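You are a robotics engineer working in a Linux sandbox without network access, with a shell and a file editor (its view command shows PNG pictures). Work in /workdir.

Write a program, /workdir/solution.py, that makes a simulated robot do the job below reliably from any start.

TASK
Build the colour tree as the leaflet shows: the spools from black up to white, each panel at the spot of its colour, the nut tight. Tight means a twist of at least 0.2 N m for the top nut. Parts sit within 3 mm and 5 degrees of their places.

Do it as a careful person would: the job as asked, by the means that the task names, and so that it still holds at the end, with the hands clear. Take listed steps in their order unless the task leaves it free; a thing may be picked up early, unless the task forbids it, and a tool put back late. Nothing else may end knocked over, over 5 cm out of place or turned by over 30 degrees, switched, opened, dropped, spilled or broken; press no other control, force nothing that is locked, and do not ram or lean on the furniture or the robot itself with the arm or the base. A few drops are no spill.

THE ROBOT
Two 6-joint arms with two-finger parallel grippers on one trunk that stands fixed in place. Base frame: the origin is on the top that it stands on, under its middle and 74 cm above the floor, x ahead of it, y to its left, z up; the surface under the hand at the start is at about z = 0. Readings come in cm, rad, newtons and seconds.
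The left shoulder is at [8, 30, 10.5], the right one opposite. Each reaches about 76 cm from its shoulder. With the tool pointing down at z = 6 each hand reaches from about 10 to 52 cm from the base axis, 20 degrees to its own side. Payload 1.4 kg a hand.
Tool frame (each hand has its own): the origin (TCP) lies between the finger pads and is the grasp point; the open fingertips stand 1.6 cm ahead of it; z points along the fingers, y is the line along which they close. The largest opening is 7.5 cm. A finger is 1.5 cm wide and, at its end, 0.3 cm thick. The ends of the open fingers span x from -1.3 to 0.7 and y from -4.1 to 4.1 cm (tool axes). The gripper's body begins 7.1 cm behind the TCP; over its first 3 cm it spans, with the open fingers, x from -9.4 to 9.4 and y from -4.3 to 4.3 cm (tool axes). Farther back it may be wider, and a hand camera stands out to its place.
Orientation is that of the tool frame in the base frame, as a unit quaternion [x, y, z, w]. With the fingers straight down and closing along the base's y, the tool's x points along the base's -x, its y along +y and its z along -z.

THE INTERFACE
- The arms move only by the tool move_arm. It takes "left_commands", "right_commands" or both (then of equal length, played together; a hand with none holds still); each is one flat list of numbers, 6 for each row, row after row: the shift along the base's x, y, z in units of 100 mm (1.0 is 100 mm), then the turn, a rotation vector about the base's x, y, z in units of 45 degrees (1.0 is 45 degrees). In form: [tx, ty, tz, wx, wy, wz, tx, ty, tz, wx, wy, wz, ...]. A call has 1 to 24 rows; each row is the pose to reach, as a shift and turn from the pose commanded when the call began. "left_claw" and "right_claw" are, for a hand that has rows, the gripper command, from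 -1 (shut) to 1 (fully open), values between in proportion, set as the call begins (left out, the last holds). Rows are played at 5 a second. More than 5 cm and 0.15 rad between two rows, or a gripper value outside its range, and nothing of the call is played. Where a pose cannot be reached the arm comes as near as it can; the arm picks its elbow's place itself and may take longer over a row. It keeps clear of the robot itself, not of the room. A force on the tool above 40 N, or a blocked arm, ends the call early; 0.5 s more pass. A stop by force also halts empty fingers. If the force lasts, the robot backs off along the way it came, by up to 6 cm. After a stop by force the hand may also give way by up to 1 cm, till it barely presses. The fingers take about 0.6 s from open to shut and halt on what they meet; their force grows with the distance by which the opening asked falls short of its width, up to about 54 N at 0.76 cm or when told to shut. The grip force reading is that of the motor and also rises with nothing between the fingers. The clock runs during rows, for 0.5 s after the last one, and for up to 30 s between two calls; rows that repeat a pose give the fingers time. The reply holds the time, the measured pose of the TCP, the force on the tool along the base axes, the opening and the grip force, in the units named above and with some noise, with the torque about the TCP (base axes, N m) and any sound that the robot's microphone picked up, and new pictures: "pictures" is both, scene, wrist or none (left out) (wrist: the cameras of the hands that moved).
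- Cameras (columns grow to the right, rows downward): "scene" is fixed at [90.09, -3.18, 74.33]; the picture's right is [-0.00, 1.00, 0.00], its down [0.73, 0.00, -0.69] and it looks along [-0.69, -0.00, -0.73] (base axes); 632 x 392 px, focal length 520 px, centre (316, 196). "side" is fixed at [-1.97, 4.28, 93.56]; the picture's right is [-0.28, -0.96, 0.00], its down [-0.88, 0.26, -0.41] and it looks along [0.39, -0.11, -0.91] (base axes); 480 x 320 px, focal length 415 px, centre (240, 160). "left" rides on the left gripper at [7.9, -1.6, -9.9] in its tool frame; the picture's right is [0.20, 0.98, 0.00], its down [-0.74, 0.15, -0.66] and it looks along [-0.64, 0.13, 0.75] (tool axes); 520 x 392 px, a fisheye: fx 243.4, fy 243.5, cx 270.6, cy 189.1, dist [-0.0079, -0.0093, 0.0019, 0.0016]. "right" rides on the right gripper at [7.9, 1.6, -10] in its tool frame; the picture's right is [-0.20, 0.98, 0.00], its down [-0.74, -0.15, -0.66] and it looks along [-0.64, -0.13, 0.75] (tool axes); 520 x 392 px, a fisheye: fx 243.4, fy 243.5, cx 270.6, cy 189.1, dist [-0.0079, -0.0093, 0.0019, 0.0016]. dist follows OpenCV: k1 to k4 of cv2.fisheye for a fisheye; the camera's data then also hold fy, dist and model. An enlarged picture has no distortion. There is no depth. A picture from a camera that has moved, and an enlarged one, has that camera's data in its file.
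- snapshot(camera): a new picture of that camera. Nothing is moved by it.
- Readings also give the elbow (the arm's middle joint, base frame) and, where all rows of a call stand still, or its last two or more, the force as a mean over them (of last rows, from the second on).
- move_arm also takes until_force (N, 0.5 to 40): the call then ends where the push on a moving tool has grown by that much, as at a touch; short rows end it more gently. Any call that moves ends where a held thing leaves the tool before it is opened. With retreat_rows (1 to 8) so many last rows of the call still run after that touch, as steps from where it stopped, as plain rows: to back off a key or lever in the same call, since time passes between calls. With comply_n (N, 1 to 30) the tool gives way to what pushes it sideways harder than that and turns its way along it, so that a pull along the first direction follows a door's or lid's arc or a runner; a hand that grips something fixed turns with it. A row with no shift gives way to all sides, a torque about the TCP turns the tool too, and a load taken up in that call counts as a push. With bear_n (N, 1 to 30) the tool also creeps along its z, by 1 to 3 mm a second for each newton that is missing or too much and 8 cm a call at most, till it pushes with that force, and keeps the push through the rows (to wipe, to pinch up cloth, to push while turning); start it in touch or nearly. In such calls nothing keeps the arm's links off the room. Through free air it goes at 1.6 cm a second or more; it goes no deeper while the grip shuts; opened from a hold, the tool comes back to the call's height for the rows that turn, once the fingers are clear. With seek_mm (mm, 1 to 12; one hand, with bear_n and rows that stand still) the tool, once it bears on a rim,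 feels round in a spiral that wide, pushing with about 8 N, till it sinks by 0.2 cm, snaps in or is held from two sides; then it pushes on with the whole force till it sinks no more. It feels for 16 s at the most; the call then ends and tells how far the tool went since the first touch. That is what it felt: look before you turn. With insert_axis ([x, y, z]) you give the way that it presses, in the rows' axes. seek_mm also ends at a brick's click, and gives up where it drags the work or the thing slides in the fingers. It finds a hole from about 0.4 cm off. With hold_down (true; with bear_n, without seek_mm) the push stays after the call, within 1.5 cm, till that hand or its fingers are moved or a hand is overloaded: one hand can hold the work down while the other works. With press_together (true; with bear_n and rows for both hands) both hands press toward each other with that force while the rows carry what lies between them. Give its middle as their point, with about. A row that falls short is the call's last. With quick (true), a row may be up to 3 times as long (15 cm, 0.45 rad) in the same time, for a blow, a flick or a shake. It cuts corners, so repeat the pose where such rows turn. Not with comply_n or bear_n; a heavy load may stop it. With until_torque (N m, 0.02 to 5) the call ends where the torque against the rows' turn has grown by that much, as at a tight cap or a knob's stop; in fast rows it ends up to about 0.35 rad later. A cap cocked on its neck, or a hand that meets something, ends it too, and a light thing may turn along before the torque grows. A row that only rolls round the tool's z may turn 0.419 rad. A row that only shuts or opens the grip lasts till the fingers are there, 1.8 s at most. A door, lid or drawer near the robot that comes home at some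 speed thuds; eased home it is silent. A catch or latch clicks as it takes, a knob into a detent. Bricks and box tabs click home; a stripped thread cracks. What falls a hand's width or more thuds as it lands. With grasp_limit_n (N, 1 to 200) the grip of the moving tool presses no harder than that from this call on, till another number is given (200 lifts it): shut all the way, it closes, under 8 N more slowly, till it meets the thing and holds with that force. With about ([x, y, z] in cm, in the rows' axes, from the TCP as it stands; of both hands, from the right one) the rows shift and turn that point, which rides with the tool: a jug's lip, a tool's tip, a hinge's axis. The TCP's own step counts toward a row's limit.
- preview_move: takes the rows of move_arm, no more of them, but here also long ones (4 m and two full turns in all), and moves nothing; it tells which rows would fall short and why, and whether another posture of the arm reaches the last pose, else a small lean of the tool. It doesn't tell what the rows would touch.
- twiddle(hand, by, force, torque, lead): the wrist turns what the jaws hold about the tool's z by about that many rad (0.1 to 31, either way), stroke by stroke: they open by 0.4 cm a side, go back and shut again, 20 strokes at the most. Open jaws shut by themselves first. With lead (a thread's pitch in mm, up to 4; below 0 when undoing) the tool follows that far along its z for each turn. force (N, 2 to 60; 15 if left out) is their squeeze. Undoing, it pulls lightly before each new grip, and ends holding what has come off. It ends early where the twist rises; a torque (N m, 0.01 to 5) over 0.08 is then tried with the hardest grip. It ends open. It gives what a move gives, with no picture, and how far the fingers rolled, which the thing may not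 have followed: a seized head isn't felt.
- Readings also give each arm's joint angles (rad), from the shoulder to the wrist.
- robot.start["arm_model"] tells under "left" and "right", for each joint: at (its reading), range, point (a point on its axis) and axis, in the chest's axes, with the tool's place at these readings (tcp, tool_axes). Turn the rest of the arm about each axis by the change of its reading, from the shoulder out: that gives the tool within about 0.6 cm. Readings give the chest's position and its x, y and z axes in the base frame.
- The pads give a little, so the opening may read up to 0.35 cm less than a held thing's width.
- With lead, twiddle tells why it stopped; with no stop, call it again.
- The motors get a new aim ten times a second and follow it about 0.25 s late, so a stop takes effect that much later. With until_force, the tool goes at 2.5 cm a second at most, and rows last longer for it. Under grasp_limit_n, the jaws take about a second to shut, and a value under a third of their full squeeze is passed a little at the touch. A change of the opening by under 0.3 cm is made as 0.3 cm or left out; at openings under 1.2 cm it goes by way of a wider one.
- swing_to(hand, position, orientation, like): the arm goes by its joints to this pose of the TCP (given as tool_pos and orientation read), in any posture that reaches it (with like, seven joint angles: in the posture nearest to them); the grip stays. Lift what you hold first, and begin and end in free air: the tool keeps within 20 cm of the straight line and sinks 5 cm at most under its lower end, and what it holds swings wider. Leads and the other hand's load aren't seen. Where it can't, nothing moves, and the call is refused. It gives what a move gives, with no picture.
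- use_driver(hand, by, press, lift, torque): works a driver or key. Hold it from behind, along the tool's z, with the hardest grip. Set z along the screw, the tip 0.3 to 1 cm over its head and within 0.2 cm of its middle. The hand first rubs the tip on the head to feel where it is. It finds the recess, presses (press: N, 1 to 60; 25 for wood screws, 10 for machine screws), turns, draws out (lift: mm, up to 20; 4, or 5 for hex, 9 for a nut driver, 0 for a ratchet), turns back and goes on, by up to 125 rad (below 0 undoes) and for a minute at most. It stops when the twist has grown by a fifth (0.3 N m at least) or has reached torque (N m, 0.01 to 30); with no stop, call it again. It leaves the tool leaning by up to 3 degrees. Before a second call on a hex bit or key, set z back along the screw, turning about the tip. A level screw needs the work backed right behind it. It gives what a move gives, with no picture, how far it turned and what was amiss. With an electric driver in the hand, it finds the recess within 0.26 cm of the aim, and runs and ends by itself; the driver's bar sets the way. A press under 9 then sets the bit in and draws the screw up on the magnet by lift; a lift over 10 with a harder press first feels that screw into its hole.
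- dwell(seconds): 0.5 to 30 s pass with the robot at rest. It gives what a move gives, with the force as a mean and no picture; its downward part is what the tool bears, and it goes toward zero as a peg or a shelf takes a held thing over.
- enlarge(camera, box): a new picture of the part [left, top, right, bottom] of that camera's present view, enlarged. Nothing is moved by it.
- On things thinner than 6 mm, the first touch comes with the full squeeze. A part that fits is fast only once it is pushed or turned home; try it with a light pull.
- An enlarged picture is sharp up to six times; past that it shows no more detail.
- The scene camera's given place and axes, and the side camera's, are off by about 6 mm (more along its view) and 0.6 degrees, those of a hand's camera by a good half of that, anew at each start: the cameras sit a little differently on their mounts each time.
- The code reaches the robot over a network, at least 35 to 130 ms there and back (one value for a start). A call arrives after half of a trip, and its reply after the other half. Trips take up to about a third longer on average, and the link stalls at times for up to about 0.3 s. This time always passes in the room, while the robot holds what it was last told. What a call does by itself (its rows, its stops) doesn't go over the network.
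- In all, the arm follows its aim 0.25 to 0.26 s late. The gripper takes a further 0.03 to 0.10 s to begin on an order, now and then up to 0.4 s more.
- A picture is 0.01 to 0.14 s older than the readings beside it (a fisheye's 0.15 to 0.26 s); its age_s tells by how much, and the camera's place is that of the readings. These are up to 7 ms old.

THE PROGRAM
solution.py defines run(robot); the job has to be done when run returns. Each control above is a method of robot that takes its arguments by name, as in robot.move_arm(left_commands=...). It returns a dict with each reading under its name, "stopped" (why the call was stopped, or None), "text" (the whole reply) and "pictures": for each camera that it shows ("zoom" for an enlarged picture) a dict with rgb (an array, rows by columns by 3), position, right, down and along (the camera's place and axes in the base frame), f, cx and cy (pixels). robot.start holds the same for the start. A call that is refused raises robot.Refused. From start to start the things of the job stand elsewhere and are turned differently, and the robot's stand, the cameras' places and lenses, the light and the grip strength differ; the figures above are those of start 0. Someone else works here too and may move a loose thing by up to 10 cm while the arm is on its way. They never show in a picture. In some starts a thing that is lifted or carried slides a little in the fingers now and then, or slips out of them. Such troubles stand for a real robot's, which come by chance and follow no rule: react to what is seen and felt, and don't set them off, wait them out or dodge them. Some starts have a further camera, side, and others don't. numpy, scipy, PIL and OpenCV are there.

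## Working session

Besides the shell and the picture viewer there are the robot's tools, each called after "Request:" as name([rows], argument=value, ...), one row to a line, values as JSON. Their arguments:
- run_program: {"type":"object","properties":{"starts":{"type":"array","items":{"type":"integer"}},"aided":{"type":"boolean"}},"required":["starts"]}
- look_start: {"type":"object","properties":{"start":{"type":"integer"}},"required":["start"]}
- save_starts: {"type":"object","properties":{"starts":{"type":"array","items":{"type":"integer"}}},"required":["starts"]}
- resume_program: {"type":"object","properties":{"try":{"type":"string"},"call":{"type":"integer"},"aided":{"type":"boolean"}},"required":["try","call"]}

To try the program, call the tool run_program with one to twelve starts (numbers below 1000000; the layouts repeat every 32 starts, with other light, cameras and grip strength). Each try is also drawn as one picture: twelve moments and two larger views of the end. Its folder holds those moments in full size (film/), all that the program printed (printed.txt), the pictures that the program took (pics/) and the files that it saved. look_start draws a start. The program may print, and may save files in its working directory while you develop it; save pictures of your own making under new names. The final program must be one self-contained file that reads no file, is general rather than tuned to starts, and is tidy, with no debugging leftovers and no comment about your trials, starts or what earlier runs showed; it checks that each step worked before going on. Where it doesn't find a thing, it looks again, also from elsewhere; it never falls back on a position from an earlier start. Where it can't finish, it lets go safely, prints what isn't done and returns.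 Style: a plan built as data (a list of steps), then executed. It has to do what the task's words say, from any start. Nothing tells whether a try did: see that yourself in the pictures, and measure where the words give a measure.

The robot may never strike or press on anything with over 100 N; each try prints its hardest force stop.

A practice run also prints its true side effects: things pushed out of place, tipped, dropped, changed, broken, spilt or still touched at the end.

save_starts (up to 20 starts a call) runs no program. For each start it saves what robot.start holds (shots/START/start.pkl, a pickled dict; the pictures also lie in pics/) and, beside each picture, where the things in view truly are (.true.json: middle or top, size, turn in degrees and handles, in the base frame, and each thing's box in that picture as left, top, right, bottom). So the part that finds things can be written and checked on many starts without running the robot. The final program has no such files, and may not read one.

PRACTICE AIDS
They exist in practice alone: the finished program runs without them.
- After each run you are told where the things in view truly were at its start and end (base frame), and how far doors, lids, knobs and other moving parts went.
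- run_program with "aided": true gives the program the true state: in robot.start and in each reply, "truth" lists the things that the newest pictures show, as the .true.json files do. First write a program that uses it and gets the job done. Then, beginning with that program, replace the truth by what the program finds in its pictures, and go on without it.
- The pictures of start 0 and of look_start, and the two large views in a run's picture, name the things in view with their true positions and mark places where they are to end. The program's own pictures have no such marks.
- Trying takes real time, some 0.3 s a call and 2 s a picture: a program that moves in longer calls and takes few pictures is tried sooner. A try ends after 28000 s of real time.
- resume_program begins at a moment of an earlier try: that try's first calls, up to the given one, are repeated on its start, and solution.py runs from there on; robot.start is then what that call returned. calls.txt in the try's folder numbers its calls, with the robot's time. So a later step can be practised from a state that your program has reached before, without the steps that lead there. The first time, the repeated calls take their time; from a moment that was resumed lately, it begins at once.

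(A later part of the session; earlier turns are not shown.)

```bash
cd /workdir && cat src/g_grasp.py src/j_plan.py
```

```text
# ---------------------------------------------------------------- choosing how to hold a part
# A hold is the tool's pose in the part's frame. A way is a few tool poses that must all be free.

YAW_STEP = 12 * DEG
YAWS = pose(R=np.array([rz(k * YAW_STEP) for k in range(30)]))
# The nut is turned in strokes that swing the leaning hand so far to each side.
SWING = 4 * YAW_STEP
TIP_ABOVE = dict(dict.fromkeys(SPOOLS, 0.5), disc=0.0, nut=0.55)
# The leans (degrees) that a hand can take close to the table.
LEANS = (-35, -28, -20, -10, 0, 15, 30, 40, 46)
PANEL_OPENING, PANEL_RELEASE = 3.0, 1.8
HAND_OVER_COST = 0.8


def by_edges(name, holds):
    return name in COLOURS and np.abs(holds[..., 0, 1]).max() > 0.7


def thickness(name, hold):
    """How wide a part is between the fingers."""
    if name in RADIUS:
        return 2 * RADIUS[name]
    return 2 * hold[0, 3] + TAB_W if by_edges(name, hold) else THICK


def opening_for(name, holds=np.eye(4)):
    if name in RADIUS:
        return min(FULL_OPENING, 2 * RADIUS[name] + 2.2)
    return FULL_OPENING if by_edges(name, holds) else PANEL_OPENING


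def leaning(tilt, z):
    """The tool leaning by so many degrees from straight down, with its fingertips' lowest corner at the height z."""
    R = ry(np.pi - tilt * DEG)
    return pose(z * Z - R @ (np.interp(tilt, (-12, 10), (-0.7, 0.6)), 0, FINGERTIP), R)


def round_holds(name):
    """Holds with the fingertips just over the table, leaning more or less."""
    return np.array([leaning(tilt, TIP_ABOVE[name]) for tilt in (10, 18, 25, 31, 37, 42, 0, -12, -24, -35)])


def toppled_holds(name, T):
    """Holds across the axis of a turned part that lies at T on its side or on its head."""
    on_head = T[2, 2] < -0.5
    below = pose((*at(T, middle_of(name))[:2], corners(name, T)[:, 2].min()), rz(heading(T[:3, 2])))
    hands = np.array([leaning(tilt, 0.2 if on_head else 0.55) for tilt in LEANS])
    return (inv(T) @ below @ YAWS[::1 if on_head else len(YAWS) // 2] @ hands[:, None]).reshape(-1, 4, 4)


def backed(tools, distance):
    """Where the tool stands before it moves in to a hold, and after it has let go."""
    return tools @ pose(-distance * Z)


@functools.lru_cache
def panel_holds(colour):
    """Holds with both pads well on the panel's faces, and what each is worth for pushing it home."""
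    upper = itertools.product((-60, -45, -30, -15, 0, 8, 15, 22, 30, 37, 45, 60, 75),
                              np.arange(-1, 4, 0.8), (13, 12.3, 11.4, 10.4, 9.3, 8.2, 7.1))
    lower = itertools.product((-135, -90, 90, 135, 180), (-0.5, 1.5), (1.5, 3, 5, 8))
    holds = np.array([pose((x, 0, z), ry(np.pi - a * DEG) @ rz(roll))
                      for a, x, z in (*upper, *lower) for roll in (0, np.pi)])
    pads = at(holds, [(0, 0, 1.3), (-1.1, 0, 0.2), (0.5, 0, 0.2), (0, 0, -0.3)])
    on_face = (clearance(pads[:, :, None], 0, SHAPE[colour]) < 0.01).all(-1)
    body = hand_solids(PANEL_OPENING, 0)[4:] + [box((6, -3, -13), (11, 3, -8))]
    balls = load_balls(colour)
    free = clearance(at(np.linalg.inv(holds), balls[:, :3]), balls[:, 3], body) > 1.3
    holds = holds[on_face & free]
    depth = (clearance(at(holds, [(-0.5, 0, -1.3), (-0.5, 0, -2.2)])[:, :, None], 0, SHAPE[colour]) < 0.01).sum(-1)
    return holds, 0.08 * depth - 0.1 * (np.abs(holds[:, 0, 3]) - 0.5).clip(0)


@functools.lru_cache
def edge_holds(colour):
    """Holds across a panel's narrower rows, for when its faces are out of reach, and what each is worth."""
    holds, worth = [], []
    for (low, high), side, roll in itertools.product(panel_boxes(colour), (-90, 90), (-90, 90)):
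        width = high[0] - low[0]
        balls = hand_balls(width + 0.8, 0)
        for z in np.arange(low[2] + 0.6, high[2] - 0.5, 0.6) if width < FULL_OPENING - 1 else ():
            face = pose((low[0] + width / 2, 0, z), rx(side * DEG) @ rz(roll * DEG))
            flush = [(leaning(tilt, -0.35), -abs(tilt) / 80) for tilt in (-24, -18, -12, 0, 10, 20, 30)]
            deep = [(pose(R=ry(np.pi - tilt * DEG)) @ pose((0.2, 0, -0.8)), 0.3) for tilt in range(-75, 76, 15)]
            for hold, value in flush + deep:
                if clearance(at(face @ hold, balls[:, :3]), balls[:, 3], SHAPE[colour]) > 0.2:
                    holds.append(face @ hold)
                    worth.append(value - 0.04 * abs(z - 6))
    return np.array(holds), np.array(worth)


def beside(colour, hold, holds):
    """For each of the holds on a panel's faces, whether a second hand has room there while one hand is at `hold`."""
    balls = hand_balls(PANEL_OPENING, 0)
    hand = hand_solids(opening_for(colour, hold), 0) + [box((6, -3, -13), (10.5, 3, -8.3))]
    return clearance(at(inv(hold) @ holds, balls[:, :3]), balls[:, 3], hand, 1.3) > 1.1


@functools.lru_cache
def hold_pairs(colour):
    holds = panel_holds(colour)[0]
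    return np.array([beside(colour, hold, holds) for hold in holds])


def merit(arm, ways, solids, opening):
    """For each way, how comfortably the arm follows it: up to 1.5, or -inf if it cannot."""
    q = posture(arm.base(), np.stack(np.broadcast_arrays(*ways), -3))
    room = arm.room(q).min(-1) / 0.12
    free, off = np.zeros(room.shape), np.zeros(room.shape)
    if (room > 0).any():
        free[room > 0] = arm.clearance(q[room > 0], solids, opening).min(-1)
        off[room > 0] = arm.clearance(q[room > 0], arm.keep_out(), opening).min(-1)
    least = np.minimum(room, free)
    worth = least.clip(0, 1) + 0.06 * room.clip(0, 4) + 0.1 * free.clip(0, 2.5) - 0.08 * (3 - off).clip(0)
    return np.where(least > 0.05, worth, -np.inf)


def best_pick(scene, name, T, holds, merits):
    """The arm and hold of the highest merit that the controller allows, rather not like one tried at that place."""
    merits, tools = np.reshape(merits, (2, -1)), T @ holds
    for _ in range(40):
        worth = merits.copy()
        for side, tool in scene.tried[name]:
            apart = norm(tools[:, :3] - tool[:3], axis=1) @ (1, 1, 1, 0.1)
            worth[side] -= 0.7 * np.exp(-(apart / 0.7) ** 2)
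        side, k = np.unravel_index(worth.argmax(), worth.shape)
        if np.isinf(worth[side, k]):
            break
        scene.tried[name].append((side, tools[k]))
        scene.arms[1 - side].park()
        if scene.arms[side].allowed(approach(name, T, holds[k]), tools[k]):
            return scene.arms[side], holds[k]
        merits[side, k] = -np.inf
    raise Trouble('no hand can reach it')


def obstacles(arm, name):
    return arm.scene.things(name) + arm.scene.fixtures


def approach(name, T, holds):
    """From where the hand looks at a part at T before it moves in: its fingers are clear of the part there."""
    if name not in COLOURS:
        return shifted(backed(T @ holds, 3), 3 * Z)
    distances = np.arange(5, 12.0)
    tips = at(holds[..., None, :, :] @ pose(-distances[:, None] * Z), [(0, 0, FINGERTIP), (-2, 0, 0), (-4, 0, -2), (-6, 0, -4)])
    return T @ holds @ pose(-distances[(clearance(tips, 0, SHAPE[name]) > 1.8).argmax(-1)][..., None] * Z)


def pick_merit(arm, name, T, holds):
    """The merit of taking a part at T by each of the holds. Only the fingertips may touch the table."""
    tools, opening = T @ holds, opening_for(name, holds)
    merits = merit(arm, [approach(name, T, holds), tools, shifted(tools, 3 * Z)], obstacles(arm, name), opening)
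    balls = hand_balls(opening, arm.camera_y)
    heights = at(tools, balls[:, :3])[..., 2] - balls[:, 3]
    return np.where((heights > np.interp(balls[:, 2], (-6, 1), (0.7, -0.45))).all(-1), merits, -np.inf)


def slot_entry(slot):
    """Where a panel begins its way into the slot: above it and a little away from the trunk."""
    return slot @ pose((1.5, 0, FOOT_H - SLOT_FLOOR + 1.3))


def slot_merit(arm, colour, holds):
    slot = arm.scene.place_of(colour)
    ways = [slot_entry(slot) @ holds, shifted(slot @ holds, 2.9 * Z), slot @ holds, backed(slot @ holds, 3.5)]
    return merit(arm, ways, obstacles(arm, colour) + [TABLE], PANEL_RELEASE)


def rod_merit(arm, name, holds):
    """For each hold, and each turn of the part about the rod."""
    tools = arm.scene.lying['foot'] @ YAWS @ holds[..., None, :, :]
    ways = [shifted(tools, z * Z) for z in (ROD_TOP + 1.8, max(SEAT[name], 12.2))]
    solids = [s for s in obstacles(arm, name) if norm(s.centre[:2] - arm.scene.lying['foot'][:2, 3]) > 0.5]
    merits = merit(arm, ways, solids, opening_for(name))
    return minimum_filter1d(merits, 2 * round(SWING / YAW_STEP) + 1, mode='wrap') if name == 'nut' else merits


def panel_values(scene, colour, hand_overs):
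    """For each arm and hold, how good the best way into the slot is, with so many hand-overs at most."""
    holds, worth = panel_holds(colour)
    values = np.array([slot_merit(arm, colour, holds) + worth for arm in scene.arms])
    for _ in range(hand_overs):
        passed = np.where(hold_pairs(colour), values[::-1, None], -np.inf).max(-1)
        values = np.maximum(values, np.minimum(passed, 1.5) + 0.5 * worth - HAND_OVER_COST)
    return values


def hemmed_in(scene, colour):
    """Whether a panel that is still to be built in lies where no hand has room to take it."""
    if colour not in scene.lying or scene.placed(colour):
        return False
    merits = (pick_merit(arm, colour, straightened(scene.lying[colour]), holds)
              for holds, _ in (panel_holds(colour), edge_holds(colour)) for arm in scene.arms)
    return not any(np.isfinite(merit).any() for merit in merits)


def choose_panel_pick(scene, colour):
    """The arm and hold for a panel: by its faces if they can be reached, else by its edges."""
    T, holds = straightened(scene.lying[colour]), panel_holds(colour)[0]
    with contextlib.suppress(Trouble):
        picks = np.array([pick_merit(arm, colour, T, holds) for arm in scene.arms])
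        for hand_overs in (0, 3):
            total = picks + panel_values(scene, colour, hand_overs)
            if total.max() > 3 - HAND_OVER_COST:
                break
        return best_pick(scene, colour, T, holds, total)
    holds, worth = edge_holds(colour)
    return best_pick(scene, colour, T, holds, [pick_merit(arm, colour, T, holds) + worth for arm in scene.arms])


def choose_meeting(giver, taker):
    """The taker's hold on the giver's panel, and the panel's pose in free air for the hand-over."""
    scene, colour, given = giver.scene, giver.load, inv(giver.grip)
    holds = panel_holds(colour)[0]
    values = np.where(beside(colour, given, holds), panel_values(scene, colour, 2)[scene.arms.index(taker)], -np.inf)
    rng, n = np.random.default_rng(2), 5000
    places = pose(rng.uniform((20, -14, 24), (38, 14, 38), (n, 3)), Rotation.random(n, rng).as_matrix()) @ pose(-7 * Z)
    solids = scene.things() + scene.fixtures
    gives = merit(giver, [places @ given, approach(colour, places, given)], solids, opening_for(colour, given))
    places, gives = places[gives > 1.2], gives[gives > 1.2]
    for _ in range(min(200, np.isfinite(values).sum())):
        k = values.argmax()
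        takes = merit(taker, [places @ holds[k], approach(colour, places, holds[k])], solids, PANEL_OPENING)
        total = gives + takes - 0.01 * places[:, 2, 3]
        for j in np.argsort(-total)[:min(8, (takes > 1.1).sum())]:
            other = giver.solids(colour, posture(giver.base(), places[j] @ given))
            way = np.array([places[j] @ holds[k], approach(colour, places[j], holds[k])])
            if taker.clearance(posture(taker.base(), way), other, PANEL_OPENING).min() > 0.6:
                return holds[k], places[j]
        values -= 0.4 * (norm(holds[:, :3, :3] - holds[k, :3, :3], axis=(1, 2)) < 0.01)
        values[k] = -np.inf
    raise Trouble('there is no way to hand it over')


def round_values(scene, name, T):
    """For each arm and hold of a turned part at T: the merit of the pick, and that of the whole way to the rod."""
    holds = round_holds(name)
    picks = np.array([pick_merit(arm, name, T, YAWS @ holds[:, None]) for arm in scene.arms])
    return picks, picks + [rod_merit(arm, name, holds).max(-1, keepdims=True) for arm in scene.arms]


def choose_round_pick(scene, name):
    """The arm and hold for a turned part. A pick that does not lead to the rod costs a second one."""
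    picks, totals = round_values(scene, name, scene.lying[name])
    second = max(rod_merit(arm, name, round_holds(name)).max() for arm in scene.arms) - HAND_OVER_COST
    holds = (YAWS @ round_holds(name)[:, None]).reshape(-1, 4, 4)
    return best_pick(scene, name, scene.lying[name], holds, np.maximum(totals, picks + second))


# ---------------------------------------------------------------- the steps

def raise_hands(scene):
    for arm in scene.arms:
        arm.rise()


def fetch_round(scene, name):
    """Gets a turned part into a hand that can put it on the rod; from afar, by way of the table's middle."""
    for _ in range(6):
        arm = scene.holder(name)
        if arm is None and not standing(scene.lying[name]):
            stand_up(scene, name)
            continue
        if arm is None:
            arm, hold = choose_round_pick(scene, name)
            take(arm, name, hold)
        if rod_merit(arm, name, inv(arm.grip)).max() > 0:
            return arm
        places = free_places(scene, name)
        places = places[(pick_merit(arm, name, places[:, None] @ YAWS, inv(arm.grip)) > 0.8).any(1)][::2]
        values = np.array([round_values(scene, name, T)[1].max() for T in places])
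        set_down(arm, places[values > values.max(initial=0) - 0.15][:, None] @ YAWS)
    raise Trouble('no hand gets it to the rod')


def fetch_panel(scene, colour):
    """Gets a panel into a hand that can put it in its slot, passing it from hand to hand as often as that needs."""
    arm = scene.holder(colour)
    if arm is None:
        arm, hold = choose_panel_pick(scene, colour)
        take(arm, colour, hold)
    for _ in range(5):
        if not by_edges(colour, inv(arm.grip)) and slot_merit(arm, colour, inv(arm.grip)) > 0:
            return arm
        arm = hand_over(arm)
        check_grip(arm)
    raise Trouble('no hand gets it to its slot')


def thread_on(scene, name):
    if not scene.placed(name):
        put_on_rod(fetch_round(scene, name))
    if not sits_well(scene, name):
        raise Trouble('it does not sit in its place')


def plug_in(scene, colour):
    if not scene.placed(colour):
        put_in_slot(fetch_panel(scene, colour))
    true_up(scene, colour)


def screw_on(scene, name):
    if not scene.placed(name):
        start_on_thread(fetch_round(scene, name))
    holds = round_holds(name)
    merits = np.array([rod_merit(arm, name, holds).max(-1) for arm in scene.arms])
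    side, k = np.unravel_index(merits.argmax(), merits.shape)
    scene.arms[1 - side].park()
    screw_down(scene.arms[side], holds[k])


def clear_hands(scene):
    for arm in scene.arms:
        arm.park()


Step = collections.namedtuple('Step', 'title action part', defaults=[None])
PLAN = [Step('raise the hands', raise_hands),
        Step('find the parts', survey),
        *(Step(f'put the {name} spool on the rod', thread_on, name) for name in SPOOLS),
        *(Step(f'put the {colour} panel in its slot', plug_in, colour)
          for colour in ('yellow', 'orange', 'red', 'purple', 'blue', 'green')),
        Step('put the disc on the rod', thread_on, 'disc'),
        Step('screw the nut on tight', screw_on, 'nut'),
        *(Step(f'see that the {colour} panel still stands upright', plug_in, colour) for colour in COLOURS),
        Step('clear the hands', clear_hands)]
ATTEMPTS = 6
# What calls for another attempt: trouble at the table, or pictures that leave nothing to compute with.
SETBACKS = Trouble, ValueError, LookupError, ArithmeticError, cv2.error


# ---------------------------------------------------------------- carrying out the plan

def back_off(arm):
    """Gets a hand clear after trouble. It keeps its part only if that is still in the fingers and free to lift."""
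    name = arm.load
    if name:
        balls = load_balls(name)
        caught = clearance(at(arm.held(), balls[:, :3]), 0, arm.scene.things()) < -0.3
        if gripping(arm) and not caught:
            return arm.glide(shifted(arm.tool(), 2.5 * Z), keep=0)
        arm.scene.lying[name], arm.load = arm.held(), None
        arm.scene.fallen.add(name)
    arm.jaws(min(FULL_OPENING, arm.width() + 1.5))
    arm.withdraw()


def regain_footing(scene):
    """After trouble: backs the hands off, looks at the whole table anew, and at how a part lies in a hand."""
    for arm in sorted(scene.arms, key=lambda arm: bool(arm.load)):
        with contextlib.suppress(Trouble):
            back_off(arm)
    survey(scene)
    for arm in scene.arms:
        if arm.load:
            review_grip(arm)


def carry_out(scene, step):
    for attempt in range(ATTEMPTS):
        try:
            if attempt:
                regain_footing(scene)
            if step.part is None:
                step.action(scene)
            elif step.part in scene.lying or scene.holder(step.part):
                step.action(scene, step.part)
            else:
                raise Trouble('it is not to be found')
            return True
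        except (*SETBACKS, scene.robot.Refused) as trouble:
            print(f'Trouble with "{step.title}": {trouble}')
    return False


def give_up(scene, steps):
    """Puts what the hands hold on the table, draws them back, and tells what is left undone."""
    for arm in scene.arms:
        with contextlib.suppress(*SETBACKS, scene.robot.Refused):
            if arm.load:
                sides = [pose(R=ry(a * DEG)) for a in ((0, 90, 180, 270) if arm.load in COLOURS else (0,))]
                sides = np.array([shifted(T, -corners(arm.load, T)[:, 2].min() * Z) for T in sides])
                set_down(arm, free_places(scene, arm.load)[:, None, None] @ YAWS[:, None] @ sides)
            arm.park()
    print('Not done:', '; '.join(step.title for step in steps))


def next_step(scene, steps):
    """The first of the steps, unless it is for a panel that cannot be taken before its neighbours are gone."""
    panels = itertools.takewhile(lambda step: step.action is plug_in, steps)
    return next((step for step in panels if not hemmed_in(scene, step.part)), steps[0])


def run(robot):
    scene, steps = Scene(robot), list(PLAN)
    while steps:
        step = next_step(scene, steps)
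        if not carry_out(scene, step):
            return give_up(scene, steps)
        steps.remove(step)
    print('The colour tree is built.')
```

```bash
cd /workdir && cat src/h_skills.py
```

```text
# ---------------------------------------------------------------- looking at a thing

def grip_doubt(arm):
    """A held part lies flat between the pads, but it may have slid or turned along them."""
    tool = arm.tool()
    return doubt(arm.held(), [0.4, 0.15, 0.4], np.radians([1, 4, 1]), tool[:3, 3], tool[:3, :3])


def look(cameras, name, T, own):
    """The fit of a part that is believed to be at T, give or take `own`, by the cameras that have it in sight."""
    points = corners(name, T)
    sightings = [(camera.pictures(points), camera.doubt(T)) for camera in cameras if camera.sight(points, name) > 0.4]
    return agree(sightings, model_of(name), T, own, cameras[0].scene.blockers(name))


def locate(arm, name, T, own):
    """The pose of a part as a hand near it has it. The hand sees a panel edge-on, so other cameras help."""
    if name in COLOURS:
        helped = look(arm.scene.fixed, name, T, own)
        T, own = helped.T, helped.cov
    found = fit(arm.pictures(corners(name, T)), model_of(name), T, arm.doubt(T) + own, arm.scene.blockers(name))
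    if not found.good:
        raise Trouble('it is not where it was')
    return found.T


def gripping(arm):
    return abs(arm.width() - arm.span) < 0.25


def check_width(arm):
    if not gripping(arm):
        raise Trouble('it is not between the fingers')


def check_grip(arm):
    """Makes sure that the part is still in the hand, and measures how it lies there."""
    check_width(arm)
    with contextlib.suppress(Trouble):
        arm.grip = inv(arm.tool()) @ locate(arm, arm.load, arm.held(), grip_doubt(arm))
    return arm.held()


def post_observer(arm, name, T, points, novelty=0.0):
    """Brings a hand's camera to where it sees these points of a part at T, and a panel from the side."""
    q, eyes = arm.vantages(points.mean(0), 20, 55, 0.35)
    solids = arm.scene.things(name) + arm.scene.other(arm).solids(name)
    way = at(inv(T), eyes)
    worth = np.abs(unit(way)[:, 1]).clip(0, 0.6) - 0.01 * norm(way, axis=1)
    worth += novelty * norm(eyes - arm.aimed().eye, axis=1).clip(0, 20)
    seen = np.array([1 - hidden(points, eye, solids).mean() for eye in eyes])
    if seen.any():
        arm.travel(q[np.argmax(seen + worth)], margin=3.5)


def review_grip(arm):
    """Measures with the other hand's help how a part lies in the hand, where it may have slid far."""
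    other, name, T = arm.scene.other(arm), arm.load, arm.held()
    post_observer(other, name, T, corners(name, T))
    found = look([other, *arm.scene.fixed], name, T, 10 * grip_doubt(arm) + arm.doubt(T))
    other.park()
    arm.grip = inv(arm.tool()) @ locate(arm, name, found.T, found.cov)


def measure(name, T, cov, focus, cameras):
    """Where a part near T is against the foot, by each of the cameras that sees the focus points."""
    scene, sightings = cameras[0].scene, []
    foot = scene.lying['foot']
    for camera in cameras:
        if camera is scene.holder(name) or camera.sight(focus, name) > 0.3:
            regions = [np.r_[corners(name, T), corners('foot', foot)], corners(name, T)]
            views = camera.pictures(*regions, *[focus] * (not np.array_equal(focus, regions[1])))
            anchor = views and camera.register(views)
            if anchor:
                depth = np.r_[0, 0, 0, 0.004 * (T[:3, 3] - views[0].eye)]
                sightings.append((views, carried(anchor.cov, foot, T) + doubt(T, 0.02, 0.1 * DEG) + np.outer(depth, depth)))
    found = agree(sightings, model_of(name), T, cov, scene.blockers(name))
    if not found.good:
        raise Trouble('the cameras do not see it where it should be')
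    return found.T


def watch(arm, focus, helpers):
    """Measures where the held part is."""
    check_width(arm)
    T = measure(arm.load, arm.held(), grip_doubt(arm) + arm.doubt(arm.held()), focus, [arm, *helpers])
    arm.grip = inv(arm.tool()) @ T
    return T


# ---------------------------------------------------------------- taking a part

def squeeze(arm, name, hold, force):
    arm.span = thickness(name, hold) - 0.1
    if abs(arm.jaws(0, grasp_limit_n=force) - arm.span) > 0.3:
        raise Trouble('the fingers did not get hold of it')


def close_on(arm, name, T, hold):
    arm.settle(approach(name, T, hold) @ pose(Z) if name in COLOURS else backed(T @ hold, 3), 0.3)
    arm.settle(T @ hold, 0.2, 1.3 * DEG)
    squeeze(arm, name, hold, 200 if name in COLOURS else 35)
    arm.load, arm.grip = name, inv(arm.tool()) @ T


def slot_is_empty(arm, T):
    """Whether the slot of a stand lies open at T, as far as any camera can tell."""
    scene, model, told = arm.scene, model_of('empty slot'), []
    for camera in (arm, *scene.fixed):
        if len(Samples(camera.aimed(), model, T, scene.blockers()).uv) > 10:
            views = camera.pictures(at(T, 1.6 * Z + 2.5 * BEVELS))
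            own = doubt(T, [0.3, 0.3, 0.05], np.radians([0.1, 0.1, 2]))
            told.append(fit(views, model, T, camera.doubt(T) + own, scene.blockers()).support > 0.5)
            if told[-1]:
                break
    return any(told) or not told


def draw_out(arm, T):
    """Pulls a panel out of its stand, which is light and comes along if the tab is canted."""
    for cant in (0, 2, -2):
        tool = T @ pose(R=rx(cant * DEG)) @ inv(arm.grip)
        if cant:
            arm.settle(tool, 0.3)
        arm.glide(shifted(tool, 3.5 * Z), 0.4)
        if slot_is_empty(arm, T):
            return
        arm.glide(shifted(tool, 0.6 * Z), 0.4)
        if arm.strained():
            return arm.glide(shifted(tool, 3.5 * Z))
        arm.glide(tool)
    let_go(arm, T)
    raise Trouble('it sticks in its stand')


def grasp(arm, name, hold):
    scene, T = arm.scene, arm.scene.lying[name]
    own = resting_doubt(name, T, 0.6)
    arm.jaws(opening_for(name, hold))
    if name in COLOURS:
        post_observer(arm, name, T, corners(name, T))
        found = look([arm], name, T, resting_doubt(name, T, 1.2))
        if found.count > 80 and (not found.good or norm(gap(found.T, T)[3:]) > 2):
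            raise Trouble('it is not where it was')
        T, own = found.T, found.cov + doubt(T, 0.2, 0.3 * DEG)
    arm.go(approach(name, straightened(T), hold))
    scene.lying[name] = locate(arm, name, T, own)
    close_on(arm, name, straightened(scene.lying[name]), hold)
    scene.tried[name].clear()


def take(arm, name, hold):
    grasp(arm, name, hold)
    T = straightened(arm.scene.lying.pop(name))
    if name in COLOURS and standing(T):
        draw_out(arm, T)
    else:
        arm.glide(shifted(arm.tool(), 3.5 * Z), 0.6)
    check_grip(arm)


def hand_over(giver):
    name, taker = giver.load, giver.scene.other(giver)
    for _ in range(3):
        hold, place = choose_meeting(giver, taker)
        giver.go(place @ inv(giver.grip))
        if norm(gap(check_grip(giver), place)[3:]) < 1:
            break
    taker.jaws(PANEL_OPENING)
    taker.go(approach(name, giver.held(), hold))
    T = locate(taker, name, giver.held(), giver.doubt(giver.held()) + grip_doubt(giver))
    close_on(taker, name, T, hold)
    giver.load = None
    giver.jaws(opening_for(name, inv(giver.grip)))
    giver.glide(approach(name, giver.held(), inv(giver.grip)))
    giver.park()
    return taker


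# ---------------------------------------------------------------- putting a part in its place

STROKE, HOVER = 1.3, 0.35
# Where a part is tried, one place after another, from where the cameras see its mouth.
TAPS = 0.12 * np.array([(0, 0), (0, 1), (0, -1), (0, 2), (0, -2), (1.2, 0.5), (-1.2, -0.5), (1.2, -1.5), (-1.2, 1.5),
                        (0, 3), (0, -3)])


def stroke(arm, aim):
    """Lifts the hand and lowers it to an aim, always alike, so that the joints' friction and play act alike."""
    arm.slide(aim, STROKE * np.array([0.6, 0.9, 0.9, 0.7, 0.5, 0.3, 0.15, 0.05, 0, 0]))


def steer(arm, T):
    """Mends the aim, stroke by stroke, until the readings have the held part at T."""
    for count in range(4):
        miss = gap(T, arm.held())
        askew = norm(miss[:3]) > 1.3 * DEG
        if norm(miss[3:5]) < 0.04 + 0.015 * count and abs(miss[5]) < 0.12 and not askew:
            return
        aim = swung(arm.aim, miss[:3] * askew, (arm.aim @ arm.grip)[:3, 3])
        stroke(arm, shifted(aim, miss[3:] * (0.7 if count else 0.9)))


def taps(arm, T, push, *sights):
    """Sets the held part over the mouth T of its place and pushes it down, again and again at nearby spots.
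    After each push it tells by how much the hand was held back."""
    arm.glide(shifted(T, STROKE * Z) @ inv(arm.grip), keep=0)
    aim = shifted(arm.aim, -0.75 * STROKE * Z)
    for offset in TAPS:
        hover = T @ pose((*offset, HOVER))
        stroke(arm, aim)
        steer(arm, hover)
        for _ in range(3):
            believed = arm.held()
            surprise = norm(gap(watch(arm, *sights), believed)[3:])
            steer(arm, hover)
            if surprise < 0.15:
                break
        aim, before = arm.aim, arm.held()[2, 3]
        arm.slide(aim, np.linspace(0, -HOVER - push, 7)[1:])
        yield HOVER + push - (before - arm.held()[2, 3])
        arm.slide(arm.aim, [0.5, 1.0, 1.5])
    raise Trouble('it does not go in')


def enter(arm, T, *sights):
    """Taps the held part on the mouth T of its place until it sinks in freely."""
    next(lag for lag in taps(arm, T, 0.65, *sights) if lag < 0.26)
    arm.grip = inv(arm.tool()) @ shifted(T, (arm.held()[2, 3] - T[2, 3]) * Z)


def let_go(arm, T, opening=None):
    arm.jaws(opening or opening_for(arm.load, inv(arm.grip)))
    arm.scene.lying[arm.load], arm.load = T, None
    arm.withdraw()


def play_of(name, place):
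    """The doubt about a part that has been let go at its place."""
    return doubt(place, [0.05, 0.05, 0.3], np.radians([2, 1, 0.6] if name in COLOURS else 0.3), axes=place[:3, :3])


def inspect(scene, name):
    """Measures a part that has been let go on the tree, with a hand's camera brought near if need be."""
    T = scene.place_of(name)
    points, side = corners(name, T), int(T[1, 3] < scene.lying['foot'][1, 3] + 0.01)
    scene.built.discard(name)
    for observer in (None, scene.arms[side], scene.arms[1 - side]):
        if observer:
            scene.other(observer).park()
            post_observer(observer, name, T, points, novelty=0.02)
        with contextlib.suppress(Trouble):
            if observer or max(arm.sight(points, name) for arm in scene.arms) > 0.5:
                scene.lying[name] = measure(name, T, play_of(name, T), points, scene.arms + scene.fixed)
                return scene.lying[name]
    raise Trouble('it is not to be seen in its place')


def sits_well(scene, name, within=0.24):
    T = inv(scene.place_of(name)) @ inspect(scene, name)
    off = at(T, middle_of(name)) - middle_of(name)
    well = norm(off) < within and abs(off[2]) < 0.2 and norm(rotvec(T[:3, :3])) < 4.5 * DEG
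    if well:
        scene.built.add(name)
    return well


def rod_axis(arm, name, hold):
    """The foot's frame, turned about the rod so that the hold suits the arm best."""
    return arm.scene.lying['foot'] @ YAWS[rod_merit(arm, name, hold).argmax()]


def bring_over_tip(arm, tip):
    """Brings the held part over the rod's tip, and tells what to watch there and with which cameras."""
    sights = at(tip, 0.5 * Z + 1.2 * BEVELS), arm.scene.fixed
    arm.go(shifted(tip, 1.8 * Z) @ inv(arm.grip))
    watch(arm, *sights)
    return sights


def put_on_rod(arm):
    scene, name = arm.scene, arm.load
    axis = rod_axis(arm, name, inv(arm.grip))
    tip = shifted(axis, ROD_TOP * Z)
    enter(arm, tip, *bring_over_tip(arm, tip))
    heights = np.arange(ROD_TOP - 0.8, SEAT[name] + 0.15, -0.2)
    tools = np.array([shifted(axis, z * Z) @ inv(arm.grip) for z in heights])
    q = posture(arm.base(), tools)
    good = (arm.room(q) > 0) & (arm.clearance(q, scene.things() + [TABLE], opening_for(name)) > 0.3)
    last = np.argmin(np.r_[good, False]) - 1
    for k in range(last % 10, last + 1, 10):
        arm.glide(tools[k])
    let_go(arm, scene.place_of(name))


def sway(arm, slot):
    """How far to the side the middle of the panel between the open fingers lies from its place, if that is seen."""
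    name = arm.load
    arm.pause()
    with contextlib.suppress(Trouble):
        T = measure(name, slot, play_of(name, slot), corners(name, slot), [arm, *arm.scene.fixed])
        return at(inv(slot) @ T, middle_of(name))[1]
    return 0


def press_home(arm):
    """Pushes the held panel to its slot's floor and lets it go.
    The slot has play, so the panel may tip against one wall; then it is gripped and let go anew."""
    slot, things = arm.scene.place_of(arm.load), arm.scene.things()
    arm.slide(arm.aim, np.linspace(0, slot[2, 3] - arm.held()[2, 3] - 0.15, 6)[1:])
    opening = next((width for width in (PANEL_OPENING, 2.6, 2.2)
                    if arm.clearance(arm.joints()[None], things, width)[0] > 0.5), PANEL_RELEASE)
    for _ in range(8):
        arm.jaws(opening)
        aside = sway(arm, slot)
        if abs(aside) < 0.18:
            break
        arm.slide(shifted(arm.aim, -0.25 * aside * slot[:3, 1]), [0.3, 0.6, 0.3, 0, 0])
        arm.jaws(0)
    let_go(arm, slot, opening)


def put_in_slot(arm):
    scene, name = arm.scene, arm.load
    slot = scene.place_of(name)
    mouth = shifted(slot, (FOOT_H - SLOT_FLOOR) * Z)
    focus = at(mouth, list(itertools.product((-1.9, 0, 1.9), (-0.4, 0.4), (0.1, 1.5))))
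    arm.go(slot_entry(slot) @ inv(arm.grip))
    post_observer(scene.other(arm), name, slot, focus)
    sights = focus, [scene.other(arm)] + scene.fixed
    watch(arm, *sights)
    enter(arm, mouth, *sights)
    press_home(arm)


def true_up(scene, colour):
    """Takes hold of a panel again while it leans in its slot or stands too high, as far as a hand gets at it."""
    slot, (holds, worth) = scene.place_of(colour), panel_holds(colour)
    for _ in range(3):
        if sits_well(scene, colour):
            return
        merits = [pick_merit(arm, colour, slot, holds) + slot_merit(arm, colour, holds) + worth for arm in scene.arms]
        try:
            arm, hold = best_pick(scene, colour, slot, holds, merits)
        except Trouble:
            break
        grasp(arm, colour, hold)
        press_home(arm)
    if not sits_well(scene, colour):
        if not sits_well(scene, colour, within=0.5):
            raise Trouble('it does not sit in its place')
        print(f'The {colour} panel is in its slot, but leans against one wall of it.')


def free_places(scene, name):
    """Upright poses on the open table, where either hand has room to come by."""
    points = np.array(list(itertools.product(range(16, 46, 3), range(-44, 45, 4), [0])), float)
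    room = clearance(points[:, None] + Z, RADIUS.get(name, 7), scene.things() + scene.fixtures, 6)
    return pose(points[room > min(4.5, room.max() - 1)])


def set_down(arm, places):
    """Lowers the held part to the table at the best of these resting poses, and lets it go."""
    name, hold = arm.load, inv(arm.grip)
    places = places.reshape(-1, 4, 4)
    merits = pick_merit(arm, name, places, hold)
    if not np.isfinite(merits).any():
        raise Trouble('there is no free place for it')
    T = places[merits.argmax()]
    arm.scene.other(arm).park()
    arm.go(shifted(T, 3 * Z) @ hold)
    arm.settle(shifted(T, 0.1 * Z) @ hold, 0.2)
    let_go(arm, T)


def stand_up(scene, name):
    """Turns a toppled part a quarter toward upright: takes it with the hand leaning one way,
    and sets it down with the hand leaning the other way."""
    T, hands = scene.lying[name], np.array([leaning(tilt, 1) for tilt in LEANS])

    def outcomes(holds):
        """The part's axes for each lean of the hand, the right angle to which it then tips, and what that is worth."""
        axes = hands[:, :3, :3] @ holds[..., None, :3, :3].swapaxes(-1, -2)
        tilt = np.arccos((axes[..., 2, 2] if name == 'nut' else np.abs(axes[..., 2, 2])).clip(-1, 1)) / (90 * DEG)
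        return axes, np.rint(tilt) * 90 * DEG, -2 * np.rint(tilt) - 5 * np.abs(tilt - np.rint(tilt))

    holds = toppled_holds(name, T)
    merits = [pick_merit(arm, name, T, holds) + outcomes(holds)[2].max(-1) for arm in scene.arms]
    arm, hold = best_pick(scene, name, T, holds, merits)
    take(arm, name, hold)
    axes, tilts, worth = outcomes(inv(arm.grip))
    places = (free_places(scene, name)[:, None] @ YAWS).reshape(-1, 4, 4)
    ease = np.minimum(*(pick_merit(arm, name, places, hands[k]) for k in (0, -1)))
    places = places[np.argsort(-ease)[:30]] @ np.array([grounded(name, R) for R in axes])[:, None]
    best = (worth + pick_merit(arm, name, places, inv(arm.grip)).max(1)).argmax()
    set_down(arm, places[best])
    T = scene.lying[name]
    rest = grounded(name, rz(heading(T[:3, 2])) @ ry(tilts[best]))
    scene.lying[name] = shifted(rest, at(T, middle_of(name)) * (1, 1, 0))


# ---------------------------------------------------------------- the nut

PITCH, NUT_GRIP, TWIST = 0.125, 35, 0.3


def swing(arm, axis, z, hold, end, **options):
    """Takes the hand round the rod to one end of a stroke, in step with a nut at the height z."""
    now = heading((inv(axis) @ arm.tool() @ inv(hold))[:3, 0])
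    angles = np.linspace(now, end, int(abs(end - now) / 0.11) + 2)[1:]
    arm.play(posture(arm.base(), np.array([axis @ pose(z * Z, rz(a)) @ hold for a in angles])), **options)


def start_on_thread(arm):
    """Sets the held nut on the rod's tip and gives it its first stroke."""
    axis = rod_axis(arm, 'nut', inv(arm.grip))
    tip = axis @ pose(ROD_TOP * Z, rz(SWING))
    sights = bring_over_tip(arm, tip)
    next(lag for lag in taps(arm, tip, 0.45, *sights) if watch(arm, *sights)[2, 3] < tip[2, 3] - 0.035)
    z = arm.held()[2, 3]
    arm.scene.lying['nut'], arm.load = shifted(axis, z * Z), None
    swing(arm, axis, z - 0.15, inv(arm.grip), -SWING)
    arm.jaws(opening_for('nut'))
    arm.withdraw()


def nut_height(arm, z):
    """The height of the nut on its thread, which is thought to be z."""
    scene = arm.scene
    T = shifted(scene.lying['foot'], z * Z)
    scene.built.discard('nut')
    scene.lying['nut'] = measure('nut', T, doubt(T, [0.03, 0.03, 0.3], 0.3 * DEG), corners('nut', T), [arm, *scene.fixed])
    return scene.lying['nut'][2, 3] - scene.lying['foot'][2, 3]


def screw_down(arm, hold):
    """Turns the nut stroke by stroke, until it is down and the twist has stopped two strokes running."""
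    axis, opening = rod_axis(arm, 'nut', hold), opening_for('nut')
    first = axis @ pose(R=rz(SWING)) @ hold
    arm.jaws(opening)
    arm.go(shifted(backed(first, 3), (ROD_TOP + 1) * Z))
    z, stops = nut_height(arm, np.clip(arm.scene.lying['nut'][2, 3], SEAT['nut'], ROD_TOP)), 0
    arm.settle(shifted(first, z * Z), 0.2)
    for count in range(45):
        squeeze(arm, 'nut', hold, NUT_GRIP)
        try:
            swing(arm, axis, z - 0.1, hold, -SWING, until_torque=TWIST)
            stops, z = 0, z - PITCH * SWING / np.pi
        except Stopped:
            stops += 1
        arm.jaws(opening)
        if stops or count % 4 == 3:
            z = nut_height(arm, z)
        if stops > 1:
            if z > SEAT['nut'] + 0.1:
                raise Trouble('it jams before it is down')
            arm.scene.built.add('nut')
            return arm.withdraw()
        swing(arm, axis, z, hold, SWING)
    raise Trouble('it does not get tight')
```

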